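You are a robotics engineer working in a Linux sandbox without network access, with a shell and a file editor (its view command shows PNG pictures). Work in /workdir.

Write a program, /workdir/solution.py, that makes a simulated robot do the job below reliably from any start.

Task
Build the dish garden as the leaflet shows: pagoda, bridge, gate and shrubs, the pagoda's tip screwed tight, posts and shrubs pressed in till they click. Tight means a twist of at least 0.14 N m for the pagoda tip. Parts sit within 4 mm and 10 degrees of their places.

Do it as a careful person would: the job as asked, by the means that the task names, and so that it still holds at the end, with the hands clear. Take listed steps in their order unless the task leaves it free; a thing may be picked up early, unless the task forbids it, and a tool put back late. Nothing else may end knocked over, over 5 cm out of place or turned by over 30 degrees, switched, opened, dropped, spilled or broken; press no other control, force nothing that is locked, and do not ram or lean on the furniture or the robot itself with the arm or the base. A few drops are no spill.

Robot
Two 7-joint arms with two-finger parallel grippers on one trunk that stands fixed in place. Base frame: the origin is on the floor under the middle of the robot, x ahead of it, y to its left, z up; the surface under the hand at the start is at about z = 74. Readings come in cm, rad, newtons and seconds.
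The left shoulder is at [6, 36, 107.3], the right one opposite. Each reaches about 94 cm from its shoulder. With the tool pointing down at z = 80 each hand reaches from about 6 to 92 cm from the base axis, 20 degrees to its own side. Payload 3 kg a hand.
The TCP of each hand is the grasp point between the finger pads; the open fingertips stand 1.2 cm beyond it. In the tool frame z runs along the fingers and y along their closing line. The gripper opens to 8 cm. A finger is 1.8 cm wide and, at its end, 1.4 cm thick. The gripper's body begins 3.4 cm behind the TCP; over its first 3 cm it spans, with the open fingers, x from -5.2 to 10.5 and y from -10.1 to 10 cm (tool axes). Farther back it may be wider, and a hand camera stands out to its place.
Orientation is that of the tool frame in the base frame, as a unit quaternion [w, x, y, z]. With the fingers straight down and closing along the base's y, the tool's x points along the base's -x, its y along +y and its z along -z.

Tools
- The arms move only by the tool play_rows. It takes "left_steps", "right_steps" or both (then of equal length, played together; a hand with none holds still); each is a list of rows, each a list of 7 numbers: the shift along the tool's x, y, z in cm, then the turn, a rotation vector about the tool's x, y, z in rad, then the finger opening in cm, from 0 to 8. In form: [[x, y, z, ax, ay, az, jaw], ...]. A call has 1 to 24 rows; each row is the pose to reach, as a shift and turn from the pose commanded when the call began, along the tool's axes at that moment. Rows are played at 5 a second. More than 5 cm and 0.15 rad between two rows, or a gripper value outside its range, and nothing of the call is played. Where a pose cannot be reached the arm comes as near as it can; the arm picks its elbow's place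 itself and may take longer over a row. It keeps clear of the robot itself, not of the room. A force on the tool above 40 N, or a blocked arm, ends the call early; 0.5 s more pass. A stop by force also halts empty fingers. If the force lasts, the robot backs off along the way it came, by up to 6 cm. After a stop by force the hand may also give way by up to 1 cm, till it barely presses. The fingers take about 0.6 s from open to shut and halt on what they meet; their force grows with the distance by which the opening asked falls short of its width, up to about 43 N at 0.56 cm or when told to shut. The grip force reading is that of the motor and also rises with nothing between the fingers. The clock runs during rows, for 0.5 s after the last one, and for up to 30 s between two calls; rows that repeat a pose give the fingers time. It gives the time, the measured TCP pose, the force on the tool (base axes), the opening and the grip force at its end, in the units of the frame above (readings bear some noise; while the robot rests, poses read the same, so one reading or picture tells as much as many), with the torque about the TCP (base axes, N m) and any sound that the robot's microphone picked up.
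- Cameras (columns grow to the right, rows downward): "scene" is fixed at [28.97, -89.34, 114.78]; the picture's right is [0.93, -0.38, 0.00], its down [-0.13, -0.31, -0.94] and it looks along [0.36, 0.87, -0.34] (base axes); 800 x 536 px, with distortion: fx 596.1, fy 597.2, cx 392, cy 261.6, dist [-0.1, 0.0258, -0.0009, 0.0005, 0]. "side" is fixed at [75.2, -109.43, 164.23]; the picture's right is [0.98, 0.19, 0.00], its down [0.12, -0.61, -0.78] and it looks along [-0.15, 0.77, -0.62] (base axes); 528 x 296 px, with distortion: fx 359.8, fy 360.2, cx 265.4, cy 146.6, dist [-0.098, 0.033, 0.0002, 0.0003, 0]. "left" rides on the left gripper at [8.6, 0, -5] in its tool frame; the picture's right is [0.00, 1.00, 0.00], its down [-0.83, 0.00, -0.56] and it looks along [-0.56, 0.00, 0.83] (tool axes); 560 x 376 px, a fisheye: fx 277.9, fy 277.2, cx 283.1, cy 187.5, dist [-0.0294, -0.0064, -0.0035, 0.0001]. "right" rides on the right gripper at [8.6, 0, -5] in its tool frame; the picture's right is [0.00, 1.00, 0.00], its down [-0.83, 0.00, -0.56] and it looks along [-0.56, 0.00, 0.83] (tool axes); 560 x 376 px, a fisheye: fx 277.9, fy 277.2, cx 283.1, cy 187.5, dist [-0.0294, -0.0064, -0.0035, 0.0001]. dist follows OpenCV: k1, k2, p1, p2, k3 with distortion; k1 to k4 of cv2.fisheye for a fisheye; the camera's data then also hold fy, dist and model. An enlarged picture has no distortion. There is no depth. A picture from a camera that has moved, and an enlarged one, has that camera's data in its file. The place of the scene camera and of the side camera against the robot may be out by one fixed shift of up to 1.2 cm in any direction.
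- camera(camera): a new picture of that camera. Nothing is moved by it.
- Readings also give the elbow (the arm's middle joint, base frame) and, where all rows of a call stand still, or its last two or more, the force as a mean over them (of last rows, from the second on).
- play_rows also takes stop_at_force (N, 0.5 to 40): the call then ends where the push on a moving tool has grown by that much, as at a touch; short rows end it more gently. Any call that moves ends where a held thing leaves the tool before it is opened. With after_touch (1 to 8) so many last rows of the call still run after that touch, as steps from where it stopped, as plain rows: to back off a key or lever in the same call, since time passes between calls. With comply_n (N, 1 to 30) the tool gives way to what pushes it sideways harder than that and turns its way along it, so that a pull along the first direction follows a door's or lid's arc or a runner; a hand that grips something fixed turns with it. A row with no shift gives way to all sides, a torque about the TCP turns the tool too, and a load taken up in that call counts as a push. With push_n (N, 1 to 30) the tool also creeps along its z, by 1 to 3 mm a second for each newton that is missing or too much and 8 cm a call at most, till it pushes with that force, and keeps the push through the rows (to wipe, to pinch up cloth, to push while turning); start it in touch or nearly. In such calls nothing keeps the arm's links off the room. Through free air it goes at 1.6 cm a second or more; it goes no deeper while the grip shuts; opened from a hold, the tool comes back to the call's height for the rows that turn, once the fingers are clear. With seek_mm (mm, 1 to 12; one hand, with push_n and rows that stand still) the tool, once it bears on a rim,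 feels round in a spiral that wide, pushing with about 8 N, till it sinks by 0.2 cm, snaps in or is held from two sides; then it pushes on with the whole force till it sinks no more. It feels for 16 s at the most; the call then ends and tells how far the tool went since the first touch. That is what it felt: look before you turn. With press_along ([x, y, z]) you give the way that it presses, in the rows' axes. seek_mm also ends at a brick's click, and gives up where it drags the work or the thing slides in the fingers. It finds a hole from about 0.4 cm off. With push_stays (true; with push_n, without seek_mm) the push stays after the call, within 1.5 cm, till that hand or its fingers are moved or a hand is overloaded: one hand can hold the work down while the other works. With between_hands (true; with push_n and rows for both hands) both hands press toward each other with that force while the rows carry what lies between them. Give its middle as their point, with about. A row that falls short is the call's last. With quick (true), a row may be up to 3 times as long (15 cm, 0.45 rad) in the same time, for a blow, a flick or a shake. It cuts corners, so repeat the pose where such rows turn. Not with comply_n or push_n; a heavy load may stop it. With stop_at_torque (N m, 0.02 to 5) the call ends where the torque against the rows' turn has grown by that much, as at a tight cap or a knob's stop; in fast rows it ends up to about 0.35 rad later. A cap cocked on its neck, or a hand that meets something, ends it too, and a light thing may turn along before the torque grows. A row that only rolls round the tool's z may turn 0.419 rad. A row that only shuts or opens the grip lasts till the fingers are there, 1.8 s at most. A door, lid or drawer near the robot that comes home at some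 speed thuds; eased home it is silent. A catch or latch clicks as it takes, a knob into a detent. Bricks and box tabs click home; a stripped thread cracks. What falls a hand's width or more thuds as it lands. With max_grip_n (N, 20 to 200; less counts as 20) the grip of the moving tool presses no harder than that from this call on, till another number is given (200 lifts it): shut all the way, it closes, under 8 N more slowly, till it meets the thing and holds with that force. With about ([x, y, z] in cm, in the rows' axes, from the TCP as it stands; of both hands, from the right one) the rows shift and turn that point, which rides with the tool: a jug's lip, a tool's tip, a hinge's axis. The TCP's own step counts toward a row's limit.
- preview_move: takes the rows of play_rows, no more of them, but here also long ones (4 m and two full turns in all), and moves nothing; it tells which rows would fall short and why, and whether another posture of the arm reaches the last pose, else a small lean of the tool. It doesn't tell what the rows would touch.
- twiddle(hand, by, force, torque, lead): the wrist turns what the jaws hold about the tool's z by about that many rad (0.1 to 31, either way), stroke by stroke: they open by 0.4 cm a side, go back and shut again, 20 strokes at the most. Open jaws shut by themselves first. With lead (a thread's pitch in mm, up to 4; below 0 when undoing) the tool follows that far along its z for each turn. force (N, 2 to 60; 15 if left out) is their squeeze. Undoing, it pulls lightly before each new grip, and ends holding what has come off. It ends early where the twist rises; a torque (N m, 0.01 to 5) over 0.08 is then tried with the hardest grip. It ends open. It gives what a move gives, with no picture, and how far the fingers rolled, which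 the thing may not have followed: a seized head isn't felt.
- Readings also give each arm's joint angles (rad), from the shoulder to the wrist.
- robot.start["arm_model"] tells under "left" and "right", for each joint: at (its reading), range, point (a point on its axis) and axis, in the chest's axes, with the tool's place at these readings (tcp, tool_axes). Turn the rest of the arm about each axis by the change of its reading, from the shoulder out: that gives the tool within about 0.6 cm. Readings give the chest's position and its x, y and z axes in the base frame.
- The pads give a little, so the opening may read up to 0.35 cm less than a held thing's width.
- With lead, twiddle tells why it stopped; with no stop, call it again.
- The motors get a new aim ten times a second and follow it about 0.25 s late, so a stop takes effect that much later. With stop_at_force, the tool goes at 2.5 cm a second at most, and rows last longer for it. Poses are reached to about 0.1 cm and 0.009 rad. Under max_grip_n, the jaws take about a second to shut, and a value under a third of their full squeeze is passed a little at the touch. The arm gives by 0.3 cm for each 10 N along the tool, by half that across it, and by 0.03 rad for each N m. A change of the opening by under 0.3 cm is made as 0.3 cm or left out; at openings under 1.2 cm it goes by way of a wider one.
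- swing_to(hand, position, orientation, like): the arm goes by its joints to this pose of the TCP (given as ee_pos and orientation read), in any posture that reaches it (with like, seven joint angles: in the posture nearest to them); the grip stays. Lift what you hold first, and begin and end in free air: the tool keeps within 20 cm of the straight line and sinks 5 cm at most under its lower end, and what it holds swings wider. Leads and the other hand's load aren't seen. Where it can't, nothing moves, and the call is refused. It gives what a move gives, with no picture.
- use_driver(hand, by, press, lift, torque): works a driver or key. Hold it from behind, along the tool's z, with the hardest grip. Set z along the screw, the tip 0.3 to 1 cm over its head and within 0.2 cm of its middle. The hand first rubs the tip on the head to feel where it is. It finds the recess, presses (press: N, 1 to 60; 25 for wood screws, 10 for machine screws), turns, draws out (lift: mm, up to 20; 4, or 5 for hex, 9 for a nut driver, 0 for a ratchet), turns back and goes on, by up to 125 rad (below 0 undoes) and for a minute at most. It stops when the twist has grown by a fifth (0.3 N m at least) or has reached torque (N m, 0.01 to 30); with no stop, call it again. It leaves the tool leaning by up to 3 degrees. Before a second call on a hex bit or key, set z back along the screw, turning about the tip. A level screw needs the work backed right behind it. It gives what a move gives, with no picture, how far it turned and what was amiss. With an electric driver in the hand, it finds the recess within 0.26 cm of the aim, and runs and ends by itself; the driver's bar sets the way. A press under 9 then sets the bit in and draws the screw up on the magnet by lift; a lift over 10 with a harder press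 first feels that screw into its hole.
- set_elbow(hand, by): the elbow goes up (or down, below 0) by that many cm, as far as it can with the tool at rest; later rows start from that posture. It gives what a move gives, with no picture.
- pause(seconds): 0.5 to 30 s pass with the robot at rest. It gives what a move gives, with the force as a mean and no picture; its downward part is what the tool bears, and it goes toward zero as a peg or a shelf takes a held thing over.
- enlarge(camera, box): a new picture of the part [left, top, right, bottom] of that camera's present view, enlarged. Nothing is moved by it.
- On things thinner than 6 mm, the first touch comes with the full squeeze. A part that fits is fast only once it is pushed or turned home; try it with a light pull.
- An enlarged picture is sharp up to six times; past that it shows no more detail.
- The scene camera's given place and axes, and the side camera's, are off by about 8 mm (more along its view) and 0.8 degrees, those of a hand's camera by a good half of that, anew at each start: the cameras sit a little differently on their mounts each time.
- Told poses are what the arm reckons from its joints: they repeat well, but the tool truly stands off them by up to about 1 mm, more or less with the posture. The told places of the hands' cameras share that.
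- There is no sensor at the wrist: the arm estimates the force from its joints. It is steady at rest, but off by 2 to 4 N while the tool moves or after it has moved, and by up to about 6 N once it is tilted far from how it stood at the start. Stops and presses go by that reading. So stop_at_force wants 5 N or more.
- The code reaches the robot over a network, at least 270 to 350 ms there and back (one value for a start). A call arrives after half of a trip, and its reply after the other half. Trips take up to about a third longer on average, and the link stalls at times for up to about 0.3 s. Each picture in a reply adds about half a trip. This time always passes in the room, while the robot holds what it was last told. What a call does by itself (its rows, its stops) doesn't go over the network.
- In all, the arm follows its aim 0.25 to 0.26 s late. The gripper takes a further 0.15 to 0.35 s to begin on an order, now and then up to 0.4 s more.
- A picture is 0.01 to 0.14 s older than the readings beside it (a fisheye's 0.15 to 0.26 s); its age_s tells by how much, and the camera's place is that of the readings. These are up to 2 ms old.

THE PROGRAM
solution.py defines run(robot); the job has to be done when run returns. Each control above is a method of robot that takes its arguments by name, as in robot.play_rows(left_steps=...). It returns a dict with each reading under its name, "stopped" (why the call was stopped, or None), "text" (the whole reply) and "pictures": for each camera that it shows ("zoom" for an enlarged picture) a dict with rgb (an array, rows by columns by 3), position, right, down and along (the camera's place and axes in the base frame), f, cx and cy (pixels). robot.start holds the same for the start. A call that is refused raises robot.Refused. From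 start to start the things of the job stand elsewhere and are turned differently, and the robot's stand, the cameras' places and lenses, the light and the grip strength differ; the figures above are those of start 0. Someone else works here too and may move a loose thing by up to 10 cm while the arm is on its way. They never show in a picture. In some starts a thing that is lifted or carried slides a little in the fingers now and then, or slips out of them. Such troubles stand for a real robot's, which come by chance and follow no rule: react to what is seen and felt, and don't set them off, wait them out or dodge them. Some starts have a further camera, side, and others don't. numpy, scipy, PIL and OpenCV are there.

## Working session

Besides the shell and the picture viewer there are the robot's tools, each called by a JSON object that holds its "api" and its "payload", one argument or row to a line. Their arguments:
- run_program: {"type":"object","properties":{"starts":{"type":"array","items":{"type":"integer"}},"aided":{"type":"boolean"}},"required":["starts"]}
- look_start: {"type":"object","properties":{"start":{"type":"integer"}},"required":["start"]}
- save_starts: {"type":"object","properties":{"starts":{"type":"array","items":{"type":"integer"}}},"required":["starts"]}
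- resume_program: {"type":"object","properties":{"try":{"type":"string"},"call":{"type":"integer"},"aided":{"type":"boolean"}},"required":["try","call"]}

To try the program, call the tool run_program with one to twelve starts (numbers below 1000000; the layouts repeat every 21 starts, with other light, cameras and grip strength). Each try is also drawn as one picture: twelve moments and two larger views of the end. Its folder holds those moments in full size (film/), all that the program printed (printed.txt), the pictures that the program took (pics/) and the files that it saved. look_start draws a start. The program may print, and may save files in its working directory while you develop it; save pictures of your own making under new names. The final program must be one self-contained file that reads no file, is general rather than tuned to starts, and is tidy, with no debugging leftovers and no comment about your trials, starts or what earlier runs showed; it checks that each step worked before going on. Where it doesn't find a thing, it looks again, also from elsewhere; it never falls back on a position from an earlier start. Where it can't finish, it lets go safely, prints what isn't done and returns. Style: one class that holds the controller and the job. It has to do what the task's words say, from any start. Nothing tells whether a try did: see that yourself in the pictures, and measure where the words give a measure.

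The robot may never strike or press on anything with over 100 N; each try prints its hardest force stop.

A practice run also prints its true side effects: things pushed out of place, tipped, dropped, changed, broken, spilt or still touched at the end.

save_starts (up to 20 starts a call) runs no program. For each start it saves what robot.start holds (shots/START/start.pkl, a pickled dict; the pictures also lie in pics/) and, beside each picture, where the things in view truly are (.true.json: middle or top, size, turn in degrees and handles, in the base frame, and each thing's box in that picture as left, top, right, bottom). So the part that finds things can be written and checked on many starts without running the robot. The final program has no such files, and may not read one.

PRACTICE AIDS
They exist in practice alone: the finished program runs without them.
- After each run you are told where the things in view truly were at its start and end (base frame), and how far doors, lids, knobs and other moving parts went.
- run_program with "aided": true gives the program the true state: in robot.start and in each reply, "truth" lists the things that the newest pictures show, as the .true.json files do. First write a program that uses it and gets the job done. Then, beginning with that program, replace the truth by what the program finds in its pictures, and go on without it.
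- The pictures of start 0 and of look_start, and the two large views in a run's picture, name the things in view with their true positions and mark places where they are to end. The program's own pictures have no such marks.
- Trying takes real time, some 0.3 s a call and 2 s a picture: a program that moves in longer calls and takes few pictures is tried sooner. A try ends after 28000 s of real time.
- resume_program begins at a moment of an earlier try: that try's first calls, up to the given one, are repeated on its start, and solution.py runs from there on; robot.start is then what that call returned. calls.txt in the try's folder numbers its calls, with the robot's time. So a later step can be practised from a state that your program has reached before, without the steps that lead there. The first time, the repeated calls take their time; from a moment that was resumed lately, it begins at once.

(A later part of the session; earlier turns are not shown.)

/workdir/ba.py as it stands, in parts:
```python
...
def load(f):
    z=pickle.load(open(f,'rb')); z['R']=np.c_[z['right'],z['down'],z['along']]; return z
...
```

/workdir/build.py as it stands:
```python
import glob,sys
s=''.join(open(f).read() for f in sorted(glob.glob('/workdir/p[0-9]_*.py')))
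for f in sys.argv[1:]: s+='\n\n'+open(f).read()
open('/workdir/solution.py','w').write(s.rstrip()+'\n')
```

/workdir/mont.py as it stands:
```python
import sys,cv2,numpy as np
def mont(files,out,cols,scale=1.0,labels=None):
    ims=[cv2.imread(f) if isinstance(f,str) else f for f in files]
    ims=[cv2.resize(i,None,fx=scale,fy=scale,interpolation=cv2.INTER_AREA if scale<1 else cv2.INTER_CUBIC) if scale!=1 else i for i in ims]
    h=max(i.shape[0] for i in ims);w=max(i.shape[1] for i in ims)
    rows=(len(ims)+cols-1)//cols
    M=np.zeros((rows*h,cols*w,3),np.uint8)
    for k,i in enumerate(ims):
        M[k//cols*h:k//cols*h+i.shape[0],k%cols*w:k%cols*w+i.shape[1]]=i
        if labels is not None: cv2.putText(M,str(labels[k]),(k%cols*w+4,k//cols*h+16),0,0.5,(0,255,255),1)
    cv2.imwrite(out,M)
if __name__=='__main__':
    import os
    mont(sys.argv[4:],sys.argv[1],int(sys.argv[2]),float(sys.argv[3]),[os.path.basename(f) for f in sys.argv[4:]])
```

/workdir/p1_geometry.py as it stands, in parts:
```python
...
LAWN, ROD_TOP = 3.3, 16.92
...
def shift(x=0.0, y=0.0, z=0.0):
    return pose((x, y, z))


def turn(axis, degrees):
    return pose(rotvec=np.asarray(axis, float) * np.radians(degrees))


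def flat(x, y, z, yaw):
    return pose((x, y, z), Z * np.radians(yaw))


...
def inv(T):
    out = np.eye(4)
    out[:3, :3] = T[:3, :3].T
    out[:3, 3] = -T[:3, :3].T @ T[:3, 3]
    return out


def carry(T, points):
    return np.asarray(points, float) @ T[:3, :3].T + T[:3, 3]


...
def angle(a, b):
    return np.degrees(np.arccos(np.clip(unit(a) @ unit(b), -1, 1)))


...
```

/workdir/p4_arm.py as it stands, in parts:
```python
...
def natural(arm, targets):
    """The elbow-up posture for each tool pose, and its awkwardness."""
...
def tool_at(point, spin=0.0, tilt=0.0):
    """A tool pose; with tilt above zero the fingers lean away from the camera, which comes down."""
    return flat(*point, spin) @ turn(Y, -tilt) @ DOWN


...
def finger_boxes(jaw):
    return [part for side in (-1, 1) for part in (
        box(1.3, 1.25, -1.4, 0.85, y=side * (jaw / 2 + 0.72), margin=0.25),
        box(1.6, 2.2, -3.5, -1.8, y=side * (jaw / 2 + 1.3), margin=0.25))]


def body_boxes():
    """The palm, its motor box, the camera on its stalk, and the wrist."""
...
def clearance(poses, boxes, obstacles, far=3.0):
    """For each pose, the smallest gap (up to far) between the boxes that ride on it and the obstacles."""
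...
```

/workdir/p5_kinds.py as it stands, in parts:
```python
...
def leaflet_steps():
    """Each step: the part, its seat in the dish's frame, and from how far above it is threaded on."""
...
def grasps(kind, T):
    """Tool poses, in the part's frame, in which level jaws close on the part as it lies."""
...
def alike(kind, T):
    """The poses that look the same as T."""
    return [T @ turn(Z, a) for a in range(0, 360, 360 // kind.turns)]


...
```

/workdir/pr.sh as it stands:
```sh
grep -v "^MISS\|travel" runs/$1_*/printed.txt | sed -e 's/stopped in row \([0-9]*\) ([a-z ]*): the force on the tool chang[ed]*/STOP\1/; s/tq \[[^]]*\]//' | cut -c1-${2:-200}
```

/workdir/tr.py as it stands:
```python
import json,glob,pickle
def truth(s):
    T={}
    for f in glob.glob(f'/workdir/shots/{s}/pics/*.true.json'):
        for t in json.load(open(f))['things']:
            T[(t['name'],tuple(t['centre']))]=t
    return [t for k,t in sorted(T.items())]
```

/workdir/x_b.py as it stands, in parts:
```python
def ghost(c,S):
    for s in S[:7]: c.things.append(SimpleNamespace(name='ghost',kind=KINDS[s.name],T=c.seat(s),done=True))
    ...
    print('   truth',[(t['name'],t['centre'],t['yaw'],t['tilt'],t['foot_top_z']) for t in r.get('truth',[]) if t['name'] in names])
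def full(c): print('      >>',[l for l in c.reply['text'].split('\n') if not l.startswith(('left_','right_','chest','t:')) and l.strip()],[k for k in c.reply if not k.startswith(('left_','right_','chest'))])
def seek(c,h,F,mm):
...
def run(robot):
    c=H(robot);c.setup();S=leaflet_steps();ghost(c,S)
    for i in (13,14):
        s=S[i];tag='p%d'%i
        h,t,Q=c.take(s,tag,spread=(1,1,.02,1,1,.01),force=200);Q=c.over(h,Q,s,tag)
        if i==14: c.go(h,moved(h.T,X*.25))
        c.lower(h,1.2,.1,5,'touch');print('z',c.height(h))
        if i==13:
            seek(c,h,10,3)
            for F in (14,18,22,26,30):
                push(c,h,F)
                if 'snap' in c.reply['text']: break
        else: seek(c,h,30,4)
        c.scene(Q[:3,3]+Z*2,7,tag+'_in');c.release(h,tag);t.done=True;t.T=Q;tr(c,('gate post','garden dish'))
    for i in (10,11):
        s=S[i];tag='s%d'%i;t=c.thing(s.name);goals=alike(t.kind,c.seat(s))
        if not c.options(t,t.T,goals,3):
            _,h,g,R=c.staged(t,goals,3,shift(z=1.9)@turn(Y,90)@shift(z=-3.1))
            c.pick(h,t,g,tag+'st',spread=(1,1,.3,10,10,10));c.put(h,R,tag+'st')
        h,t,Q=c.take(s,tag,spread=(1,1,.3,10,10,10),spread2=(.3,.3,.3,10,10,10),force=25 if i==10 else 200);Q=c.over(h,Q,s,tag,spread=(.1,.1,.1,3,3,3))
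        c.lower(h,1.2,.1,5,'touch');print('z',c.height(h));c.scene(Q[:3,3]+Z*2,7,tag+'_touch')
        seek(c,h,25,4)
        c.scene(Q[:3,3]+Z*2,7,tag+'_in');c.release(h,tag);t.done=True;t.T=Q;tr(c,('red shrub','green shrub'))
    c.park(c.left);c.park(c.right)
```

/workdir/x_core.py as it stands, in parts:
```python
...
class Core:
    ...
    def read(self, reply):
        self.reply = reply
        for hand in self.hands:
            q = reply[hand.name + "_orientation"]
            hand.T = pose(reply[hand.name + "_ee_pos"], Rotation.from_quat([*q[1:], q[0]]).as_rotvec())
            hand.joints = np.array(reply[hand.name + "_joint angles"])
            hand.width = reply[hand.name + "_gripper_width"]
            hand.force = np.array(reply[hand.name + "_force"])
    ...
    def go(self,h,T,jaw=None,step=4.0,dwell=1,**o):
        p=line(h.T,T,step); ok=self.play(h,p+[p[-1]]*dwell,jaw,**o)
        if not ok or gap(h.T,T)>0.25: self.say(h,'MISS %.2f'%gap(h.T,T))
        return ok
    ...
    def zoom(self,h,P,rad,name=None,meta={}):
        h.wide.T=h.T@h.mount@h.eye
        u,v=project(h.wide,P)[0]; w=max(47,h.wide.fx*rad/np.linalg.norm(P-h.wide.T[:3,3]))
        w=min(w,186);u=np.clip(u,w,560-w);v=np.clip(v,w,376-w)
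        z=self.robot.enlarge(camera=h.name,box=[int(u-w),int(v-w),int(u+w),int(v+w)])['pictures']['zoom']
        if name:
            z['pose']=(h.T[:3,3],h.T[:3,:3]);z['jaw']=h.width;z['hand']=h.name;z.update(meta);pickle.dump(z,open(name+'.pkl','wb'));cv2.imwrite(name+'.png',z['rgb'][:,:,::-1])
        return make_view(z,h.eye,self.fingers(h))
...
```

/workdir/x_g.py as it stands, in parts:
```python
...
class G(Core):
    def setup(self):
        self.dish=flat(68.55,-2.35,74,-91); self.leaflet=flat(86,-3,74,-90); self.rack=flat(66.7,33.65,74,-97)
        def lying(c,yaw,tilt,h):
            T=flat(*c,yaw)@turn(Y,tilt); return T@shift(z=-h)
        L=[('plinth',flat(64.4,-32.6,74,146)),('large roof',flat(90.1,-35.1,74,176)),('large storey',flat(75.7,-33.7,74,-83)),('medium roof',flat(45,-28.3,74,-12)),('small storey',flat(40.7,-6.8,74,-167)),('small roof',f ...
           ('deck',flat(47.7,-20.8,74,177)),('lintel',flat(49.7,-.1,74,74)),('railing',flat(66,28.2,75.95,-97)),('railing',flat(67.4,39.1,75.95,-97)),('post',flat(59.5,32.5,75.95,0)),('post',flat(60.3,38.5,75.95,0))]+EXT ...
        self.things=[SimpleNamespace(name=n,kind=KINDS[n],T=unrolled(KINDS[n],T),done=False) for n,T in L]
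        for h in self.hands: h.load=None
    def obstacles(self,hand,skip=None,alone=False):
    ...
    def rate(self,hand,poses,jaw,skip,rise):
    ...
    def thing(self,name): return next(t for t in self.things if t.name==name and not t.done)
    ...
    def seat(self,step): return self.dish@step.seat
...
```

{"api": "run_program", "payload": {
  "starts": [0],
  "aided": true
}}

```text
start 0: the program crashed; ended at 78 s after 43 calls; force stops 0; side effects: none; picture: runs/024_start0/film.png
truly, at the start (base frame, cm): garden dish middle [68.6, -2.3, 82.4], turned -91.0 degrees; pagoda plinth middle [64.4, -32.6, 75.7], turned 146.0 degrees; large roof middle [90.1, -35.1, 75.0], turned 176.0 degrees; large storey middle [75.7, -33.7, 74.9], turned -83.0 degrees; medium roof middle [45.0, -28.3, 74.9], turned -12.0 degrees; small storey middle [40.7, -6.8, 74.8], turned -167.0 degrees; small roof middle [69.0, -45.3, 74.8], turned -165.0 degrees; bridge railing middle [67.4, 39.1, 78.0], turned -97.0 degrees; bridge railing middle [66.0, 28.2, 78.0], turned -97.0 degrees; bridge deck middle [47.7, -20.8, 75.2], turned 177.0 degrees; gate lintel middle [49.7, -0.1, 74.7], turned 164.0 degrees; pagoda tip middle [72.2, -23.3, 75.1], turned 1.0 degrees; gate post middle [60.3, 38.5, 79.2], turned 83.0 degrees; gate post middle [59.5, 32.5, 79.2], turned 83.0 degrees; green shrub middle [90.1, 25.0, 75.9], turned 106.0 degrees; red shrub middle [56.6, 41.1, 76.3], turned -148.0 degrees
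truly, at the end (base frame, cm): garden dish middle [68.6, -2.3, 82.4], turned -91.0 degrees; pagoda plinth middle [64.4, -32.6, 75.7], turned 146.0 degrees; large roof middle [90.1, -35.1, 75.0], turned 176.0 degrees; large storey middle [75.7, -33.7, 74.9], turned -83.0 degrees; medium roof middle [45.0, -28.3, 74.9], turned -12.0 degrees; small storey middle [40.7, -6.8, 74.8], turned -167.0 degrees; small roof middle [69.0, -45.3, 74.8], turned -165.0 degrees; bridge railing middle [67.4, 39.1, 78.0], turned -97.0 degrees; bridge railing middle [66.0, 28.2, 78.0], turned -97.0 degrees; bridge deck middle [47.7, -20.8, 75.2], turned 177.0 degrees; gate lintel middle [49.7, -0.1, 74.7], turned 164.0 degrees; pagoda tip middle [72.2, -23.3, 75.1], turned 1.0 degrees; gate post middle [61.5, 16.5, 76.2], turned -74.0 degrees; gate post middle [68.4, 7.7, 80.5], turned -147.0 degrees; green shrub middle [90.1, 25.0, 75.9], turned 106.0 degrees; red shrub middle [56.6, 41.2, 76.3], turned -148.0 degrees
opped', 'text', 't', "left joints allow a turn about the tool's z of", 'heard', 'truth', 'pictures']
z 3.0954666208071426
grip l t 48.2 [68.38  7.73 81.94] F [ 0.5 -1.2 -2.7] tq [0.11, -0.03, 0.24] w 2.98 g 0.1  []
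LAG 1.45 0.49 [ 0.627  0.733 -0.227  1.637  0.19   0.803  1.613] l t 49.8 [68.39  7.6  83.5 ] F [ 0.1 -0.2 -1. ] tq [0.16, -0.05, 0.16] w 2.98 g 0.0  []
MISS 1.45 l t 49.8 [68.39  7.6  83.5 ] F [ 0.1 -0.2 -1. ] tq [0.16, -0.05, 0.16] w 2.98 g 0.0  []
  look p13_d [68.289  7.59  77.235] d [-0.121 -0.16   0.14 ] [-0.135  0.417 -0.862] 0.95
  in dish [-9.934 -0.434  3.235] [   0.519   -0.553 -135.862]
   truth [('garden dish', [68.6, -2.3, 82.4], -91.0, 0, [74.0, 90.9]), ('gate post', [60.3, 38.5, 79.2], 83.0, 0, [74.8, 83.7]), ('gate post', [68.4, 7.7, 80.5], -147.0, 0, [76.0, 84.9])]
== post 162 options 1.87 [(np.float64(0.0), 'left', 0), (np.float64(0.0), 'left', 0), (np.float64(0.0), 'left', 0)]
  travel left z 85.9 1 34 [-0.51   0.367  0.449  2.236 -0.278  0.599 -2.73 ] dq 0.01
  look p14_a [60.159 38.321 75.959] d [-0.141 -0.179  0.009] [ 0.113 -0.477 -0.002] 0.98
down [ 0.092 -0.071  0.031] l t 66.0 [60.21 38.24 80.89] F [-0.2 -0.3 -0.2] tq [0.16, -0.09, 0.15] w 2.98 g 0.0  []
grip l t 67.7 [60.2  38.24 80.88] F [-0.3  0.  -0.2] tq [0.15, -0.08, 0.14] w 1.49 g 43.0  []
lift l t 69.9 [60.18 38.24 85.88] F [-0.8  0.  -2. ] tq [0.06, -0.27, 0.03] w 1.49 g 43.2  []
  look p14_b [60.13  38.248 80.997] d [-0.009 -0.072  0.037] [ 1.311 -0.419 -0.003] 0.98
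  travel left z 84.9 1 29 [ 0.581  0.545 -0.113  1.916  0.047  0.686  1.225] dq 0.01
Traceback (most recent call last):
  File "solution.py", line 944, in run
    h,t,Q=c.take(s,tag,spread=(1,1,.02,1,1,.01),force=200);Q=c.over(h,Q,s,tag)
                                                             ~~~~~~^^^^^^^^^^^
  File "solution.py", line 915, in over
    self.bring(h,Q,step.entry);self.inhand(h,tag+'_c',spread)
    ~~~~~~~~~~^^^^^^^^^^^^^^^^
  File "solution.py", line 839, in bring
    self.travel(hand,moved(P,Z*(rise+1.5)),line(moved(P,Z*(rise+1.5)),P));return P
    ~~~~~~~~~~~^^^^^^^^^^^^^^^^^^^^^^^^^^^^^^^^^^^^^^^^^^^^^^^^^^^^^^^^^^
  File "solution.py", line 805, in travel
    if not ok: raise Setback('travel')
               ^^^^^^^^^^^^^^^^^^^^^^^
<run_path>.Setback: travel
```

```bash
cd /workdir && sh pr.sh 024 420
```

```text
== post 152 options 2.12 [(np.float64(0.0), 'left', 0), (np.float64(0.0), 'left', 0), (np.float64(0.0), 'left', 0)]
  look p13_a [59.431 32.408 75.956] d [-0.069 -0.092  0.006] [0.386 0.407 0.002] 0.99
down [0.004 0.045 0.044] l t 12.3 [59.47 32.42 80.9 ] F [-1.1 -0.1 -1.3]  w 3.04 g 0.0  []
grip l t 13.9 [59.46 32.45 80.8 ] F [-0.4 -0.5 -0.9]  w 1.49 g 42.9  []
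lift l t 16.7 [59.45 32.34 85.84] F [-0.6 -0.3 -1.9]  w 1.49 g 43.2  []
  look p13_b [59.411 32.255 81.026] d [ 0.02  -0.049  0.03 ] [0.375 0.456 0.002] 0.98
  look p13_c [68.242  7.523 79.916] d [-0.082 -0.089 -0.033] [-0.009  0.117  0.002] 0.98
  aim p13 [-0.045 -0.051 -0.022] -0.16 0.99
  settle 3 [-0.044  0.049 -0.022]
touch 0.75/1.20 l t 32.9 [68.26  7.57 83.05] F [-0.6  0.  -0.3]  w 1.49 g 43.4 STOP12 []
z 4.205766424727256
seek l t 35.6 [68.33  7.6  82.12] F [-0.2  0.6  0.2]  w 1.49 g 43.4 stopped in row 3 (left hand): it sank and bears again, or is ['the left tool went since the first touch: [0.05, 0.04, -0.92]']
      >> ["left joints allow a turn about the tool's z of: [5.934, -0.698]", 'the left tool went since the first touch: [0.05, 0.04, -0.92]', 'stopped in row 3 (left hand): it sank and bears again, or is held from two sides; the commanded pose is now the measured one'] ['stopped', 'text', 't', "left joints allow a turn about the tool's z of", 'the left tool went since the first touch', 'stopped in row 3 (left hand)',
z 3.2758897812176375
push 14 l t 38.0 [68.41  7.6  82.08] F [-4.6  2.6 13.8]  w 1.49 g 43.0  []
      >> ["left joints allow a turn about the tool's z of: [5.934, -0.698]"] ['stopped', 'text', 't', "left joints allow a turn about the tool's z of", 'truth', 'pictures']
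z 3.2358897812176313
push 18 l t 40.5 [68.44  7.59 82.07] F [-5.2  1.7 17.3]  w 1.46 g 42.6  []
      >> ["left joints allow a turn about the tool's z of: [5.934, -0.698]"] ['stopped', 'text', 't', "left joints allow a turn about the tool's z of", 'truth', 'pictures']
z 3.2257664247272517
push 22 l t 42.9 [68.5   7.57 82.05] F [-6.8  2.4 20.9]  w 1.46 g 43.1  []
      >> ["left joints allow a turn about the tool's z of: [5.934, -0.698]"] ['stopped', 'text', 't', "left joints allow a turn about the tool's z of", 'truth', 'pictures']
z 3.20588978121763
push 26 l t 45.3 [68.4   7.72 81.94] F [-12.    7.3  25.5]  w 1.46 g 43.4  ['heard: snap']
      >> ["left joints allow a turn about the tool's z of: [5.934, -0.698]", 'heard: snap'] ['stopped', 'text', 't', "left joints allow a turn about the tool's z of", 'heard', 'truth', 'pictures']
z 3.0954666208071426
grip l t 48.2 [68.38  7.73 81.94] F [ 0.5 -1.2 -2.7]  w 2.98 g 0.1  []
LAG 1.45 0.49 [ 0.627  0.733 -0.227  1.637  0.19   0.803  1.613] l t 49.8 [68.39  7.6  83.5 ] F [ 0.1 -0.2 -1. ]  w 2.98 g 0.0  []
  look p13_d [68.289  7.59  77.235] d [-0.121 -0.16   0.14 ] [-0.135  0.417 -0.862] 0.95
  in dish [-9.934 -0.434  3.235] [   0.519   -0.553 -135.862]
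   truth [('garden dish', [68.6, -2.3, 82.4], -91.0, 0, [74.0, 90.9]), ('gate post', [60.3, 38.5, 79.2], 83.0, 0, [74.8, 83.7]), ('gate post', [68.4, 7.7, 80.5], -147.0, 0, [76.0, 84.9])]
== post 162 options 1.87 [(np.float64(0.0), 'left', 0), (np.float64(0.0), 'left', 0), (np.float64(0.0), 'left', 0)]
  look p14_a [60.159 38.321 75.959] d [-0.141 -0.179  0.009] [ 0.113 -0.477 -0.002] 0.98
down [ 0.092 -0.071  0.031] l t 66.0 [60.21 38.24 80.89] F [-0.2 -0.3 -0.2]  w 2.98 g 0.0  []
grip l t 67.7 [60.2  38.24 80.88] F [-0.3  0.  -0.2]  w 1.49 g 43.0  []
lift l t 69.9 [60.18 38.24 85.88] F [-0.8  0.  -2. ]  w 1.49 g 43.2  []
  look p14_b [60.13  38.248 80.997] d [-0.009 -0.072  0.037] [ 1.311 -0.419 -0.003] 0.98
Traceback (most recent call last):
  File "solution.py", line 944, in run
    h,t,Q=c.take(s,tag,spread=(1,1,.02,1,1,.01),force=200);Q=c.over(h,Q,s,tag)
                                                             ~~~~~~^^^^^^^^^^^
  File "solution.py", line 915, in over
    self.bring(h,Q,step.entry);self.inhand(h,tag+'_c',spread)
    ~~~~~~~~~~^^^^^^^^^^^^^^^^
  File "solution.py", line 839, in bring
```

```bash
cd /workdir && python3 - <<'E'
s=open('x_b.py').read()
s=s.replace("for i in (13,14):","for i in ():").replace(",[k for k in c.reply if not k.startswith(('left_','right_','chest'))]","")
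open('x_b.py','w').write(s)
E
python3 build.py x_const.py x_core.py x_g.py x_h.py x_b.py
```

```text
(no output)
```

{"api": "run_program", "payload": {
  "starts": [0],
  "aided": true
}}

```text
start 0: the program crashed; ended at 1 s after 2 calls; force stops 0; side effects: none; picture: runs/025_start0/film.png
truly, at the start (base frame, cm): garden dish middle [68.6, -2.3, 82.4], turned -91.0 degrees; pagoda plinth middle [64.4, -32.6, 75.7], turned 146.0 degrees; large roof middle [90.1, -35.1, 75.0], turned 176.0 degrees; large storey middle [75.7, -33.7, 74.9], turned -83.0 degrees; medium roof middle [45.0, -28.3, 74.9], turned -12.0 degrees; small storey middle [40.7, -6.8, 74.8], turned -167.0 degrees; small roof middle [69.0, -45.3, 74.8], turned -165.0 degrees; bridge railing middle [67.4, 39.1, 78.0], turned -97.0 degrees; bridge railing middle [66.0, 28.2, 78.0], turned -97.0 degrees; bridge deck middle [47.7, -20.8, 75.2], turned 177.0 degrees; gate lintel middle [49.7, -0.1, 74.7], turned 164.0 degrees; pagoda tip middle [72.2, -23.3, 75.1], turned 1.0 degrees; gate post middle [60.3, 38.5, 79.2], turned 83.0 degrees; gate post middle [59.5, 32.5, 79.2], turned 83.0 degrees; green shrub middle [90.1, 25.0, 75.9], turned 106.0 degrees; red shrub middle [56.6, 41.1, 76.3], turned -148.0 degrees
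truly, at the end (base frame, cm): garden dish middle [68.6, -2.3, 82.4], turned -91.0 degrees; pagoda plinth middle [64.4, -32.6, 75.7], turned 146.0 degrees; large roof middle [90.1, -35.1, 75.0], turned 176.0 degrees; large storey middle [75.7, -33.7, 74.9], turned -83.0 degrees; medium roof middle [45.0, -28.3, 74.9], turned -12.0 degrees; small storey middle [40.7, -6.8, 74.8], turned -167.0 degrees; small roof middle [69.0, -45.3, 74.8], turned -165.0 degrees; bridge railing middle [67.4, 39.1, 78.0], turned -97.0 degrees; bridge railing middle [66.0, 28.2, 78.0], turned -97.0 degrees; bridge deck middle [47.7, -20.8, 75.2], turned 177.0 degrees; gate lintel middle [49.7, -0.1, 74.7], turned 164.0 degrees; pagoda tip middle [72.2, -23.3, 75.1], turned 1.0 degrees; gate post middle [60.3, 38.5, 79.2], turned 83.0 degrees; gate post middle [59.5, 32.5, 79.2], turned 83.0 degrees; green shrub middle [90.1, 25.0, 75.9], turned 106.0 degrees; red shrub middle [56.6, 41.1, 76.3], turned -148.0 degrees
staged inf 1.1277761459350586
Traceback (most recent call last):
  File "solution.py", line 957, in run
    _,h,g,R=c.staged(t,goals,3,shift(z=1.9)@turn(Y,90)@shift(z=-3.1))
    ^^^^^^^
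ValueError: not enough values to unpack (expected 4, got 1)
```

```bash
cd /workdir && sh pr.sh 025 260
```

```text
staged inf 1.1277761459350586
Traceback (most recent call last):
  File "solution.py", line 957, in run
    _,h,g,R=c.staged(t,goals,3,shift(z=1.9)@turn(Y,90)@shift(z=-3.1))
    ^^^^^^^
ValueError: not enough values to unpack (expected 4, got 1)
```

```bash
cd /workdir && cat > t2.py <<'E'
from dev import *
for f in ('x_const.py','x_core.py','x_g.py','x_b.py'): exec(open(f).read())
st=pickle.load(open('shots/0/start.pkl','rb'))
class Rb:
    start=st
    def camera(s,camera): return st
c=G(Rb());c.setup();S=leaflet_steps();c.left.T=tool_at((40,40,104));c.right.T=tool_at((40,-40,104),90);ghost(c,S)
t=c.thing('red shrub');print(t.T)
R=shift(50,20,74)@turn(Z,180)@shift(z=1.9)@turn(Y,90)@shift(z=-3.1)
for T in (t.T,R):
 for h in c.hands[:1]:
  for g in grasps(t.kind,T):
      P=T@g;obs=c.obstacles(h,t,True)
      G_=[Q@g for Q in alike(t.kind,c.seat(S[10]))]
      print(h.name,round(angle((P)[:3,2],-Z)),round(angle(g[:3,2],-Z)),c.rate(h,[P],5.3,t,5),clearance([P],body_boxes(),obs),clearance([P],finger_boxes(5.3),obs),'goal',c.rate(h,G_,5.3,t,3).min().round(2),clearance(G_,body_boxes(),obs).max().round(2),clearance(G_,finger_boxes(5.3),obs).max().round(2),natural(h.arm,G_)[1].min().round(2))
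E
python3 t2.py
```

```text
[[ 0.081 -0.85  -0.52  57.535]
 [-0.13  -0.526  0.84  39.46 ]
 [-0.988  0.    -0.153 76.655]
 [ 0.     0.     0.     1.   ]]
left 0 99 [inf] [-0.385] [-0.252] goal inf -4.2 1.32 1.17
left 15 114 [inf] [-0.801] [-1.01] goal inf -5.0 0.5 2.26
left 15 84 [inf] [1.036] [-1.01] goal inf -1.5 1.91 0.69
left 28 127 [inf] [-2.506] [-1.076] goal inf -5.0 -0.09 inf
left 28 71 [inf] [1.7] [-1.076] goal inf -1.84 1.76 0.39
left 37 136 [inf] [-3.7] [-1.091] goal inf -5.0 -0.25 inf
left 42 57 [inf] [-0.291] [-1.087] goal inf 0.56 1.64 0.28
left 48 51 [inf] [-1.865] [-1.073] goal inf 1.09 1.61 0.23
left 53 46 [inf] [-3.045] [-1.051] goal 1.02 1.51 1.59 0.19
left 0 99 [inf] [-0.3] [-0.251] goal inf -4.2 1.32 1.17
left 15 84 [inf] [0.351] [-1.01] goal inf -0.59 1.91 0.61
left 15 114 [inf] [-2.398] [-1.01] goal inf -5.0 0.5 1.98
left 28 71 [inf] [1.899] [-1.076] goal inf -0.3 1.76 0.39
left 28 127 [inf] [-2.506] [-1.076] goal inf -5.0 -0.09 inf
left 37 62 [inf] [1.14] [-1.091] goal 0.8 0.52 1.68 0.32
left 42 141 [inf] [-3.7] [-1.087] goal inf -5.0 -0.25 inf
left 48 147 [inf] [-3.58] [-1.073] goal inf -5.0 -0.25 inf
left 53 152 [inf] [-3.437] [-1.051] goal inf -5.0 -0.25 inf
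left 0 90 [0.327] [3.] [0.8] goal inf -2.1 1.85 0.74
left 15 105 [0.006] [2.8] [0.661] goal inf -5.07 0.97 1.52
left 15 75 [1.377] [3.] [0.661] goal inf -1.31 1.8 0.45
left 28 118 [0.01] [1.508] [0.594] goal inf -5.0 0.3 inf
left 28 62 [4.429] [3.] [0.594] goal inf -0.2 1.68 0.32
left 37 127 [0.15] [0.862] [0.58] goal inf -5.0 -0.1 inf
left 42 48 [inf] [2.059] [0.583] goal inf 1.32 1.6 0.21
left 48 42 [inf] [1.282] [0.598] goal 0.24 1.88 1.58 0.16
left 53 37 [inf] [0.637] [0.619] goal 0.13 2.42 1.58 0.13
left 0 90 [0.326] [3.] [0.8] goal inf -2.1 1.85 0.74
left 15 75 [1.377] [3.] [0.661] goal inf -0.3 1.8 0.45
left 15 105 [0.006] [2.8] [0.661] goal inf -5.07 0.97 1.49
left 28 62 [4.426] [2.556] [0.594] goal 0.83 0.5 1.68 0.32
left 28 118 [0.01] [1.508] [0.594] goal inf -5.0 0.3 2.28
left 37 53 [inf] [0.862] [0.58] goal 0.25 1.64 1.62 0.25
left 42 132 [0.098] [0.915] [0.583] goal inf -5.0 -0.25 inf
left 48 138 [0.198] [0.817] [0.598] goal inf -5.0 -0.25 inf
left 53 143 [0.379] [0.637] [0.619] goal inf -5.0 -0.25 inf
```

```bash
cd /workdir && sed -i 's/for i in (10,11):/for i in (11,):/; s/force=25 if i==10 else 200/force=200/' x_b.py && python3 build.py x_const.py x_core.py x_g.py x_h.py x_b.py
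```

```text
(no output)
```

{"api": "run_program", "payload": {
  "starts": [0],
  "aided": true
}}

```text
start 0: the program crashed; ended at 1 s after 2 calls; force stops 0; side effects: none; picture: runs/026_start0/film.png
truly, at the start (base frame, cm): garden dish middle [68.6, -2.3, 82.4], turned -91.0 degrees; pagoda plinth middle [64.4, -32.6, 75.7], turned 146.0 degrees; large roof middle [90.1, -35.1, 75.0], turned 176.0 degrees; large storey middle [75.7, -33.7, 74.9], turned -83.0 degrees; medium roof middle [45.0, -28.3, 74.9], turned -12.0 degrees; small storey middle [40.7, -6.8, 74.8], turned -167.0 degrees; small roof middle [69.0, -45.3, 74.8], turned -165.0 degrees; bridge railing middle [67.4, 39.1, 78.0], turned -97.0 degrees; bridge railing middle [66.0, 28.2, 78.0], turned -97.0 degrees; bridge deck middle [47.7, -20.8, 75.2], turned 177.0 degrees; gate lintel middle [49.7, -0.1, 74.7], turned 164.0 degrees; pagoda tip middle [72.2, -23.3, 75.1], turned 1.0 degrees; gate post middle [60.3, 38.5, 79.2], turned 83.0 degrees; gate post middle [59.5, 32.5, 79.2], turned 83.0 degrees; green shrub middle [90.1, 25.0, 75.9], turned 106.0 degrees; red shrub middle [56.6, 41.1, 76.3], turned -148.0 degrees
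truly, at the end (base frame, cm): garden dish middle [68.6, -2.3, 82.4], turned -91.0 degrees; pagoda plinth middle [64.4, -32.6, 75.7], turned 146.0 degrees; large roof middle [90.1, -35.1, 75.0], turned 176.0 degrees; large storey middle [75.7, -33.7, 74.9], turned -83.0 degrees; medium roof middle [45.0, -28.3, 74.9], turned -12.0 degrees; small storey middle [40.7, -6.8, 74.8], turned -167.0 degrees; small roof middle [69.0, -45.3, 74.8], turned -165.0 degrees; bridge railing middle [67.4, 39.1, 78.0], turned -97.0 degrees; bridge railing middle [66.0, 28.2, 78.0], turned -97.0 degrees; bridge deck middle [47.7, -20.8, 75.2], turned 177.0 degrees; gate lintel middle [49.7, -0.1, 74.7], turned 164.0 degrees; pagoda tip middle [72.2, -23.3, 75.1], turned 1.0 degrees; gate post middle [60.3, 38.5, 79.2], turned 83.0 degrees; gate post middle [59.5, 32.5, 79.2], turned 83.0 degrees; green shrub middle [90.1, 25.0, 75.9], turned 106.0 degrees; red shrub middle [56.6, 41.1, 76.3], turned -148.0 degrees
staged inf 1.188871145248413
Traceback (most recent call last):
  File "solution.py", line 957, in run
    _,h,g,R=c.staged(t,goals,3,shift(z=1.9)@turn(Y,90)@shift(z=-3.1))
    ^^^^^^^
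ValueError: not enough values to unpack (expected 4, got 1)
```

```bash
cd /workdir && sh pr.sh 026 260
```

```text
staged inf 1.188871145248413
Traceback (most recent call last):
  File "solution.py", line 957, in run
    _,h,g,R=c.staged(t,goals,3,shift(z=1.9)@turn(Y,90)@shift(z=-3.1))
    ^^^^^^^
ValueError: not enough values to unpack (expected 4, got 1)
```

```bash
cd /workdir && python3 - <<'E'
from dev import *
from tr import truth
for s in range(0,40):
    st=pickle.load(open(f'shots/{s}/start.pkl','rb'));T=truth(s)
    d=[t for t in T if t['name']=='garden dish'][0]
    R=[t for t in T if 'railing' in t['name']];P=[t for t in T if 'post' in t['name']]
    rel=''
    if len(R)==2:
        F=flat(*(np.array(R[0]['centre'])+R[1]['centre'])/2,R[0]['yaw']);rel=[carry(inv(F),p['centre'])[:2].round(1).tolist() for p in P+R]
    if s<21: print(s,st['left_ee_pos'],st['right_ee_pos'],round(st['chest position'][2],1),d['foot_top_z'][0],list(st['pictures']).count('side'),rel,[t['tilt'] for t in T if 'shrub' in t['name'] or 'tip' in t['name']])
    else: print(s,st['chest position'],d['foot_top_z'][0],end='; ')
print(st.keys())
E
```

```text
0 [63.21, 22.45, 103.83] [56.06, -31.26, 101.34] 107.3 74.0 1 [[2.0, -7.0], [-4.0, -6.9], [5.5, -0.0], [-5.5, 0.0]] [90, 90, 98]
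1 [47.83, 8.08, 101.3] [48.57, -33.18, 109.15] 107.3 74.0 1 [[2.0, -7.0], [-4.0, -7.0], [5.5, 0.0], [-5.5, 0.0]] [90, 90, 90]
2 [53.81, 35.88, 104.52] [61.77, -15.05, 104.73] 107.3 74.0 1 [[2.0, -7.0], [-4.0, -7.0], [5.5, 0.0], [-5.5, 0.0]] [90, 90, 90]
3 [49.14, 19.76, 103.62] [54.3, -24.41, 102.38] 107.3 74.0 1 [[-4.1, -7.0], [1.9, -7.0], [-5.5, 0.1], [5.5, -0.1]] [90, 90, 101]
4 [61.2, 22.09, 99.98] [54.6, -22.87, 105.25] 107.3 74.0 1 [[-4.1, -6.9], [2.0, -7.0], [-5.5, 0.1], [5.5, -0.1]] [90, 90, 90]
5 [65.02, 12.52, 104.0] [49.56, -26.49, 98.82] 107.3 74.0 1 [[2.0, -7.0], [-4.0, -7.0], [5.5, 0.0], [-5.5, 0.0]] [90, 90, 90]
6 [52.68, 19.65, 108.26] [49.91, -24.84, 104.65] 107.3 74.0 1 [[2.0, -7.0], [-4.0, -7.0], [5.5, 0.0], [-5.5, 0.0]] [90, 90, 90]
7 [51.22, 28.12, 107.47] [59.61, -22.5, 98.69] 107.3 74.0 1 [[2.0, -7.0], [-4.0, -7.0], [5.5, 0.0], [-5.5, 0.0]] [90, 90, 100]
8 [53.97, 37.59, 101.88] [63.62, -10.71, 104.78] 107.3 74.0 1 [[-4.0, -7.0], [2.1, -6.9], [-5.5, -0.0], [5.5, 0.0]] [90, 90, 90]
9 [54.66, 25.57, 103.76] [57.34, -22.39, 102.27] 107.3 74.0 1 [[2.0, -7.0], [-4.0, -7.0], [5.5, 0.0], [-5.5, 0.0]] [90, 90, 90]
10 [53.11, 13.52, 107.92] [60.59, -31.27, 104.72] 107.3 74.0 1 [[2.0, -7.0], [-4.0, -7.0], [5.5, 0.0], [-5.5, 0.0]] [90, 90, 90]
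11 [51.43, 21.89, 106.61] [47.74, -25.52, 100.78] 107.3 74.0 1 [[2.0, -7.0], [-4.0, -7.0], [5.5, 0.0], [-5.5, -0.0]] [101, 90, 90]
12 [57.14, 20.15, 104.29] [51.57, -19.48, 107.15] 107.3 74.0 1 [[2.0, -7.0], [-4.0, -7.0], [5.5, 0.0], [-5.5, 0.0]] [90, 90, 90]
13 [56.57, 22.58, 104.81] [58.13, -26.05, 98.81] 107.3 74.0 1 [[2.0, -7.1], [-4.0, -7.1], [5.5, -0.0], [-5.5, 0.0]] [95, 90, 90]
14 [65.56, 13.57, 106.99] [44.62, -32.67, 103.24] 107.3 74.0 1 [[2.0, -7.0], [-4.0, -7.0], [5.5, 0.0], [-5.5, 0.0]] [101, 90, 90]
15 [52.56, 23.79, 102.8] [53.62, -19.62, 106.87] 107.3 74.0 1 [[2.0, -7.0], [-4.0, -7.0], [5.5, 0.0], [-5.5, 0.0]] [90, 90, 90]
16 [45.27, 34.66, 104.41] [61.46, -17.38, 102.03] 107.3 74.0 1 [[2.0, -7.0], [-4.0, -7.0], [-5.5, -0.0], [5.5, 0.0]] [90, 90, 90]
17 [66.37, 17.0, 105.39] [44.13, -26.68, 101.01] 107.3 74.0 1 [[-4.0, -7.0], [2.0, -7.0], [-5.5, 0.0], [5.5, -0.0]] [90, 90, 90]
18 [49.8, 24.29, 108.16] [49.09, -15.24, 103.19] 107.3 74.0 1 [[2.0, -7.0], [-4.0, -7.0], [5.5, 0.0], [-5.5, 0.0]] [90, 90, 90]
19 [60.04, 26.04, 101.28] [51.84, -26.79, 99.76] 107.3 74.0 1 [[2.0, -7.0], [-4.0, -7.0], [5.5, 0.0], [-5.5, 0.0]] [90, 90, 90]
20 [56.79, 28.95, 107.35] [65.82, -17.58, 107.93] 107.3 74.0 1 [[2.0, -7.0], [-4.0, -7.0], [5.5, -0.0], [-5.5, 0.0]] [90, 90, 90]
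21 [0.0, -0.01, 107.29] 74.0; 22 [0.02, -0.01, 107.29] 74.0; 23 [-0.01, -0.02, 107.3] 74.0; 24 [0.02, 0.02, 107.3] 74.0; 25 [0.01, -0.01, 107.27] 74.0; 26 [-0.0, 0.01, 107.28] 74.0; 27 [-0.0, -0.01, 107.31] 74.0; 28 [-0.0, 0.01, 107.32] 74.0; 29 [0.0, 0.0, 107.3] 74.0; 30 [0.01, 0.01, 107.3] 74.0; 31 [-0.0, 0.01, 107.3] 74.0; 32 [-0.01, 0.0, 107.31] 74.0; 33 [0.0, 0.0, 107.32] 74.0; 34 [-0.02, 0.0, 107.3] 74.0; 35 [0.01, -0.0, 107.29] 74.0; 36 [0.02, 0.01, 107.28] 74.0; 37 [-0.0, -0.01, 107.3] 74.0; 38 [0.01, -0.01, 107.3] 74.0; 39 [0.0, -0.03, 107.31] 74.0; dict_keys(['stopped', 'text', 't', 'left_ee_pos', 'left_orientation', 'left_force', 'left_wrist_torque', 'left_gripper_width', 'left_grasp_force', 'left_joint angles', 'left_elbow', 'right_ee_pos', 'right_orientation', 'right_force', 'right_wrist_torque', 'right_gripper_width', 'right_grasp_force', 'right_joint angles', 'right_elbow', 'chest position', 'chest axes', 'pictures', 'arm_model'])
```

```bash
cd /workdir && cat > x_b.py <<'E'
def run(robot):
    c=Core(robot)
    for h in c.hands: h.eye=np.eye(4)
    seen={}
    def note(r):
        for t in r.get('truth',[]): seen[(t['name'],tuple(t['centre']))]=t
    note(robot.start)
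    def wide(h,name):
        r=robot.camera(camera=h.name);note(r);z=r['pictures'][h.name];z['pose']=(h.T[:3,3],h.T[:3,:3]);z['jaw']=h.width;z['hand']=h.name
        pickle.dump(z,open(name+'.pkl','wb'));cv2.imwrite(name+'.png',z['rgb'][:,:,::-1])
    done=set()
    for tag,(x,y,z,tilt) in (('A',(48,18,108,-10)),('B',(68,38,106,0))):
        for h in c.hands: c.go(h,tool_at((x,-y*h.arm.sign,z),0,tilt),0 if tag=='A' else 0)
        for h in c.hands:
            wide(h,tag+h.name)
            if tag=='A' and h is c.right:
                d=[t for t in seen.values() if t['name']=='garden dish'][0]
                c.zoom(h,np.array([93,d['centre'][1],87]),24,'leaf')
            for k,t in list(seen.items()):
                p=np.array(t['centre'])
                if k in done or 'dish' in k[0] or p[1]*h.arm.sign>0 or (tag=='A' and p[0]>64): continue
                done.add(k);c.zoom(h,p,t['size'][0]/2+3.5,'Z%02d'%len(done),{'truth':t})
    pickle.dump(list(seen.values()),open('truth.pk','wb'))
E
python3 build.py x_const.py x_core.py x_b.py
```

```text
(no output)
```

{"api": "run_program", "payload": {
  "starts": [100,101,102],
  "aided": true
}}

```text
start 100: the program ran to its end; ended at 22 s after 26 calls; force stops 0; side effects: none; picture: runs/027_start100/film.png
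truly, at the start (base frame, cm): garden dish middle [72.2, 7.8, 82.4], turned -87.0 degrees; pagoda plinth middle [67.8, -23.4, 75.7], turned -118.0 degrees; large roof middle [84.1, -24.0, 75.0], turned 179.0 degrees; large storey middle [54.0, -23.0, 74.9], turned -32.0 degrees; medium roof middle [59.5, -15.0, 74.9], turned -175.0 degrees; small storey middle [64.6, -38.7, 74.8], turned -155.0 degrees; small roof middle [67.3, -16.2, 74.8], turned -79.0 degrees; bridge railing middle [75.2, 45.3, 78.0], turned -90.0 degrees; bridge railing middle [75.3, 34.3, 78.0], turned -90.0 degrees; bridge deck middle [45.5, 7.6, 75.2], turned -104.0 degrees; gate lintel middle [50.1, 31.5, 74.7], turned -40.0 degrees; pagoda tip middle [79.7, -12.4, 75.1], turned 120.0 degrees; gate post middle [68.3, 43.8, 79.2], turned 90.0 degrees; gate post middle [68.3, 37.8, 79.2], turned 90.0 degrees; green shrub middle [94.6, 33.5, 75.9], turned 26.0 degrees; red shrub middle [58.9, 53.3, 75.9], turned -150.0 degrees
truly, at the end (base frame, cm): garden dish middle [72.2, 7.8, 82.4], turned -87.0 degrees; pagoda plinth middle [67.8, -23.4, 75.7], turned -118.0 degrees; large roof middle [84.1, -24.0, 75.0], turned 179.0 degrees; large storey middle [54.0, -23.0, 74.9], turned -32.0 degrees; medium roof middle [59.5, -15.0, 74.9], turned -175.0 degrees; small storey middle [64.6, -38.7, 74.8], turned -155.0 degrees; small roof middle [67.3, -16.2, 74.8], turned -79.0 degrees; bridge railing middle [75.2, 45.3, 78.0], turned -90.0 degrees; bridge railing middle [75.3, 34.3, 78.0], turned -90.0 degrees; bridge deck middle [45.5, 7.6, 75.2], turned -104.0 degrees; gate lintel middle [50.1, 31.5, 74.7], turned -40.0 degrees; pagoda tip middle [79.7, -12.4, 75.1], turned 120.0 degrees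; gate post middle [68.3, 43.8, 79.2], turned 90.0 degrees; gate post middle [68.3, 37.8, 79.2], turned 90.0 degrees; green shrub middle [94.6, 33.5, 75.9], turned 26.0 degrees; red shrub middle [58.9, 53.3, 75.9], turned -150.0 degrees

start 101: the program ran to its end; ended at 19 s after 26 calls; force stops 0; side effects: none; picture: runs/027_start101/film.png
truly, at the start (base frame, cm): garden dish middle [70.7, -12.0, 82.4], turned -91.0 degrees; pagoda plinth middle [71.0, -36.5, 75.7], turned 32.0 degrees; large roof middle [75.1, -47.9, 75.0], turned 31.0 degrees; large storey middle [61.2, -44.6, 74.9], turned 27.0 degrees; medium roof middle [44.9, -22.1, 74.9], turned -166.0 degrees; small storey middle [57.9, -52.3, 74.8], turned -16.0 degrees; small roof middle [62.1, -31.5, 74.8], turned -5.0 degrees; bridge railing middle [70.9, 24.4, 78.0], turned -83.0 degrees; bridge railing middle [72.2, 13.5, 78.0], turned -83.0 degrees; bridge deck middle [50.8, 12.8, 75.2], turned 100.0 degrees; gate lintel middle [51.8, -10.0, 74.7], turned -38.0 degrees; pagoda tip middle [88.6, -36.1, 75.1], turned -106.0 degrees; gate post middle [64.1, 22.1, 79.2], turned 97.0 degrees; gate post middle [64.8, 16.1, 79.2], turned 97.0 degrees; green shrub middle [91.1, 32.3, 75.9], turned -27.0 degrees; red shrub middle [45.9, 26.1, 75.9], turned 97.0 degrees
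truly, at the end (base frame, cm): garden dish middle [70.7, -12.0, 82.4], turned -91.0 degrees; pagoda plinth middle [71.0, -36.5, 75.7], turned 32.0 degrees; large roof middle [75.1, -47.9, 75.0], turned 31.0 degrees; large storey middle [61.2, -44.6, 74.9], turned 27.0 degrees; medium roof middle [44.9, -22.1, 74.9], turned -166.0 degrees; small storey middle [57.9, -52.3, 74.8], turned -16.0 degrees; small roof middle [62.1, -31.5, 74.8], turned -5.0 degrees; bridge railing middle [70.9, 24.4, 78.0], turned -83.0 degrees; bridge railing middle [72.2, 13.5, 78.0], turned -83.0 degrees; bridge deck middle [50.8, 12.8, 75.2], turned 100.0 degrees; gate lintel middle [51.8, -10.0, 74.7], turned -38.0 degrees; pagoda tip middle [88.6, -36.1, 75.1], turned -106.0 degrees; gate post middle [64.1, 22.1, 79.2], turned 97.0 degrees; gate post middle [64.8, 16.1, 79.2], turned 97.0 degrees; green shrub middle [91.1, 32.3, 75.9], turned -27.0 degrees; red shrub middle [45.9, 26.1, 75.9], turned 97.0 degrees

start 102: the program ran to its end; ended at 21 s after 26 calls; force stops 0; side effects: none; picture: runs/027_start102/film.png
truly, at the start (base frame, cm): garden dish middle [71.4, 4.0, 82.4], turned -88.0 degrees; pagoda plinth middle [74.6, -43.6, 75.7], turned -97.0 degrees; large roof middle [83.7, -28.1, 75.0], turned 173.0 degrees; large storey middle [62.0, -15.9, 74.9], turned -101.0 degrees; medium roof middle [69.7, -30.7, 74.9], turned -11.0 degrees; small storey middle [44.5, -13.6, 74.8], turned -23.0 degrees; small roof middle [61.5, -23.3, 74.8], turned 155.0 degrees; bridge railing middle [74.5, 38.0, 78.0], turned -90.0 degrees; bridge railing middle [74.5, 27.0, 78.0], turned -90.0 degrees; bridge deck middle [52.5, 1.9, 75.2], turned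 180.0 degrees; gate lintel middle [89.5, 31.9, 74.7], turned -163.0 degrees; pagoda tip middle [75.9, -20.7, 75.1], turned -30.0 degrees; gate post middle [67.5, 36.5, 79.2], turned 90.0 degrees; gate post middle [67.5, 30.5, 79.2], turned 90.0 degrees; green shrub middle [91.6, 44.1, 75.9], turned -12.0 degrees; red shrub middle [55.5, 44.0, 75.9], turned -64.0 degrees
truly, at the end (base frame, cm): garden dish middle [71.4, 4.0, 82.4], turned -88.0 degrees; pagoda plinth middle [74.6, -43.6, 75.7], turned -97.0 degrees; large roof middle [83.7, -28.1, 75.0], turned 173.0 degrees; large storey middle [62.0, -15.9, 74.9], turned -101.0 degrees; medium roof middle [69.7, -30.7, 74.9], turned -11.0 degrees; small storey middle [44.5, -13.6, 74.8], turned -23.0 degrees; small roof middle [61.5, -23.3, 74.8], turned 155.0 degrees; bridge railing middle [74.5, 38.0, 78.0], turned -90.0 degrees; bridge railing middle [74.5, 27.0, 78.0], turned -90.0 degrees; bridge deck middle [52.5, 1.9, 75.2], turned 180.0 degrees; gate lintel middle [89.5, 31.9, 74.7], turned -163.0 degrees; pagoda tip middle [75.9, -20.7, 75.1], turned -30.0 degrees; gate post middle [67.5, 36.5, 79.2], turned 90.0 degrees; gate post middle [67.5, 30.5, 79.2], turned 90.0 degrees; green shrub middle [91.6, 44.1, 75.9], turned -12.0 degrees; red shrub middle [55.5, 44.0, 75.9], turned -64.0 degrees
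```

```bash
cd /workdir; ls runs | tail -4; python3 mont.py v/a.png 4 0.85 runs/02[789]_*/[AB]*.png
```

```text
026_start0
027_start100
027_start101
027_start102
```

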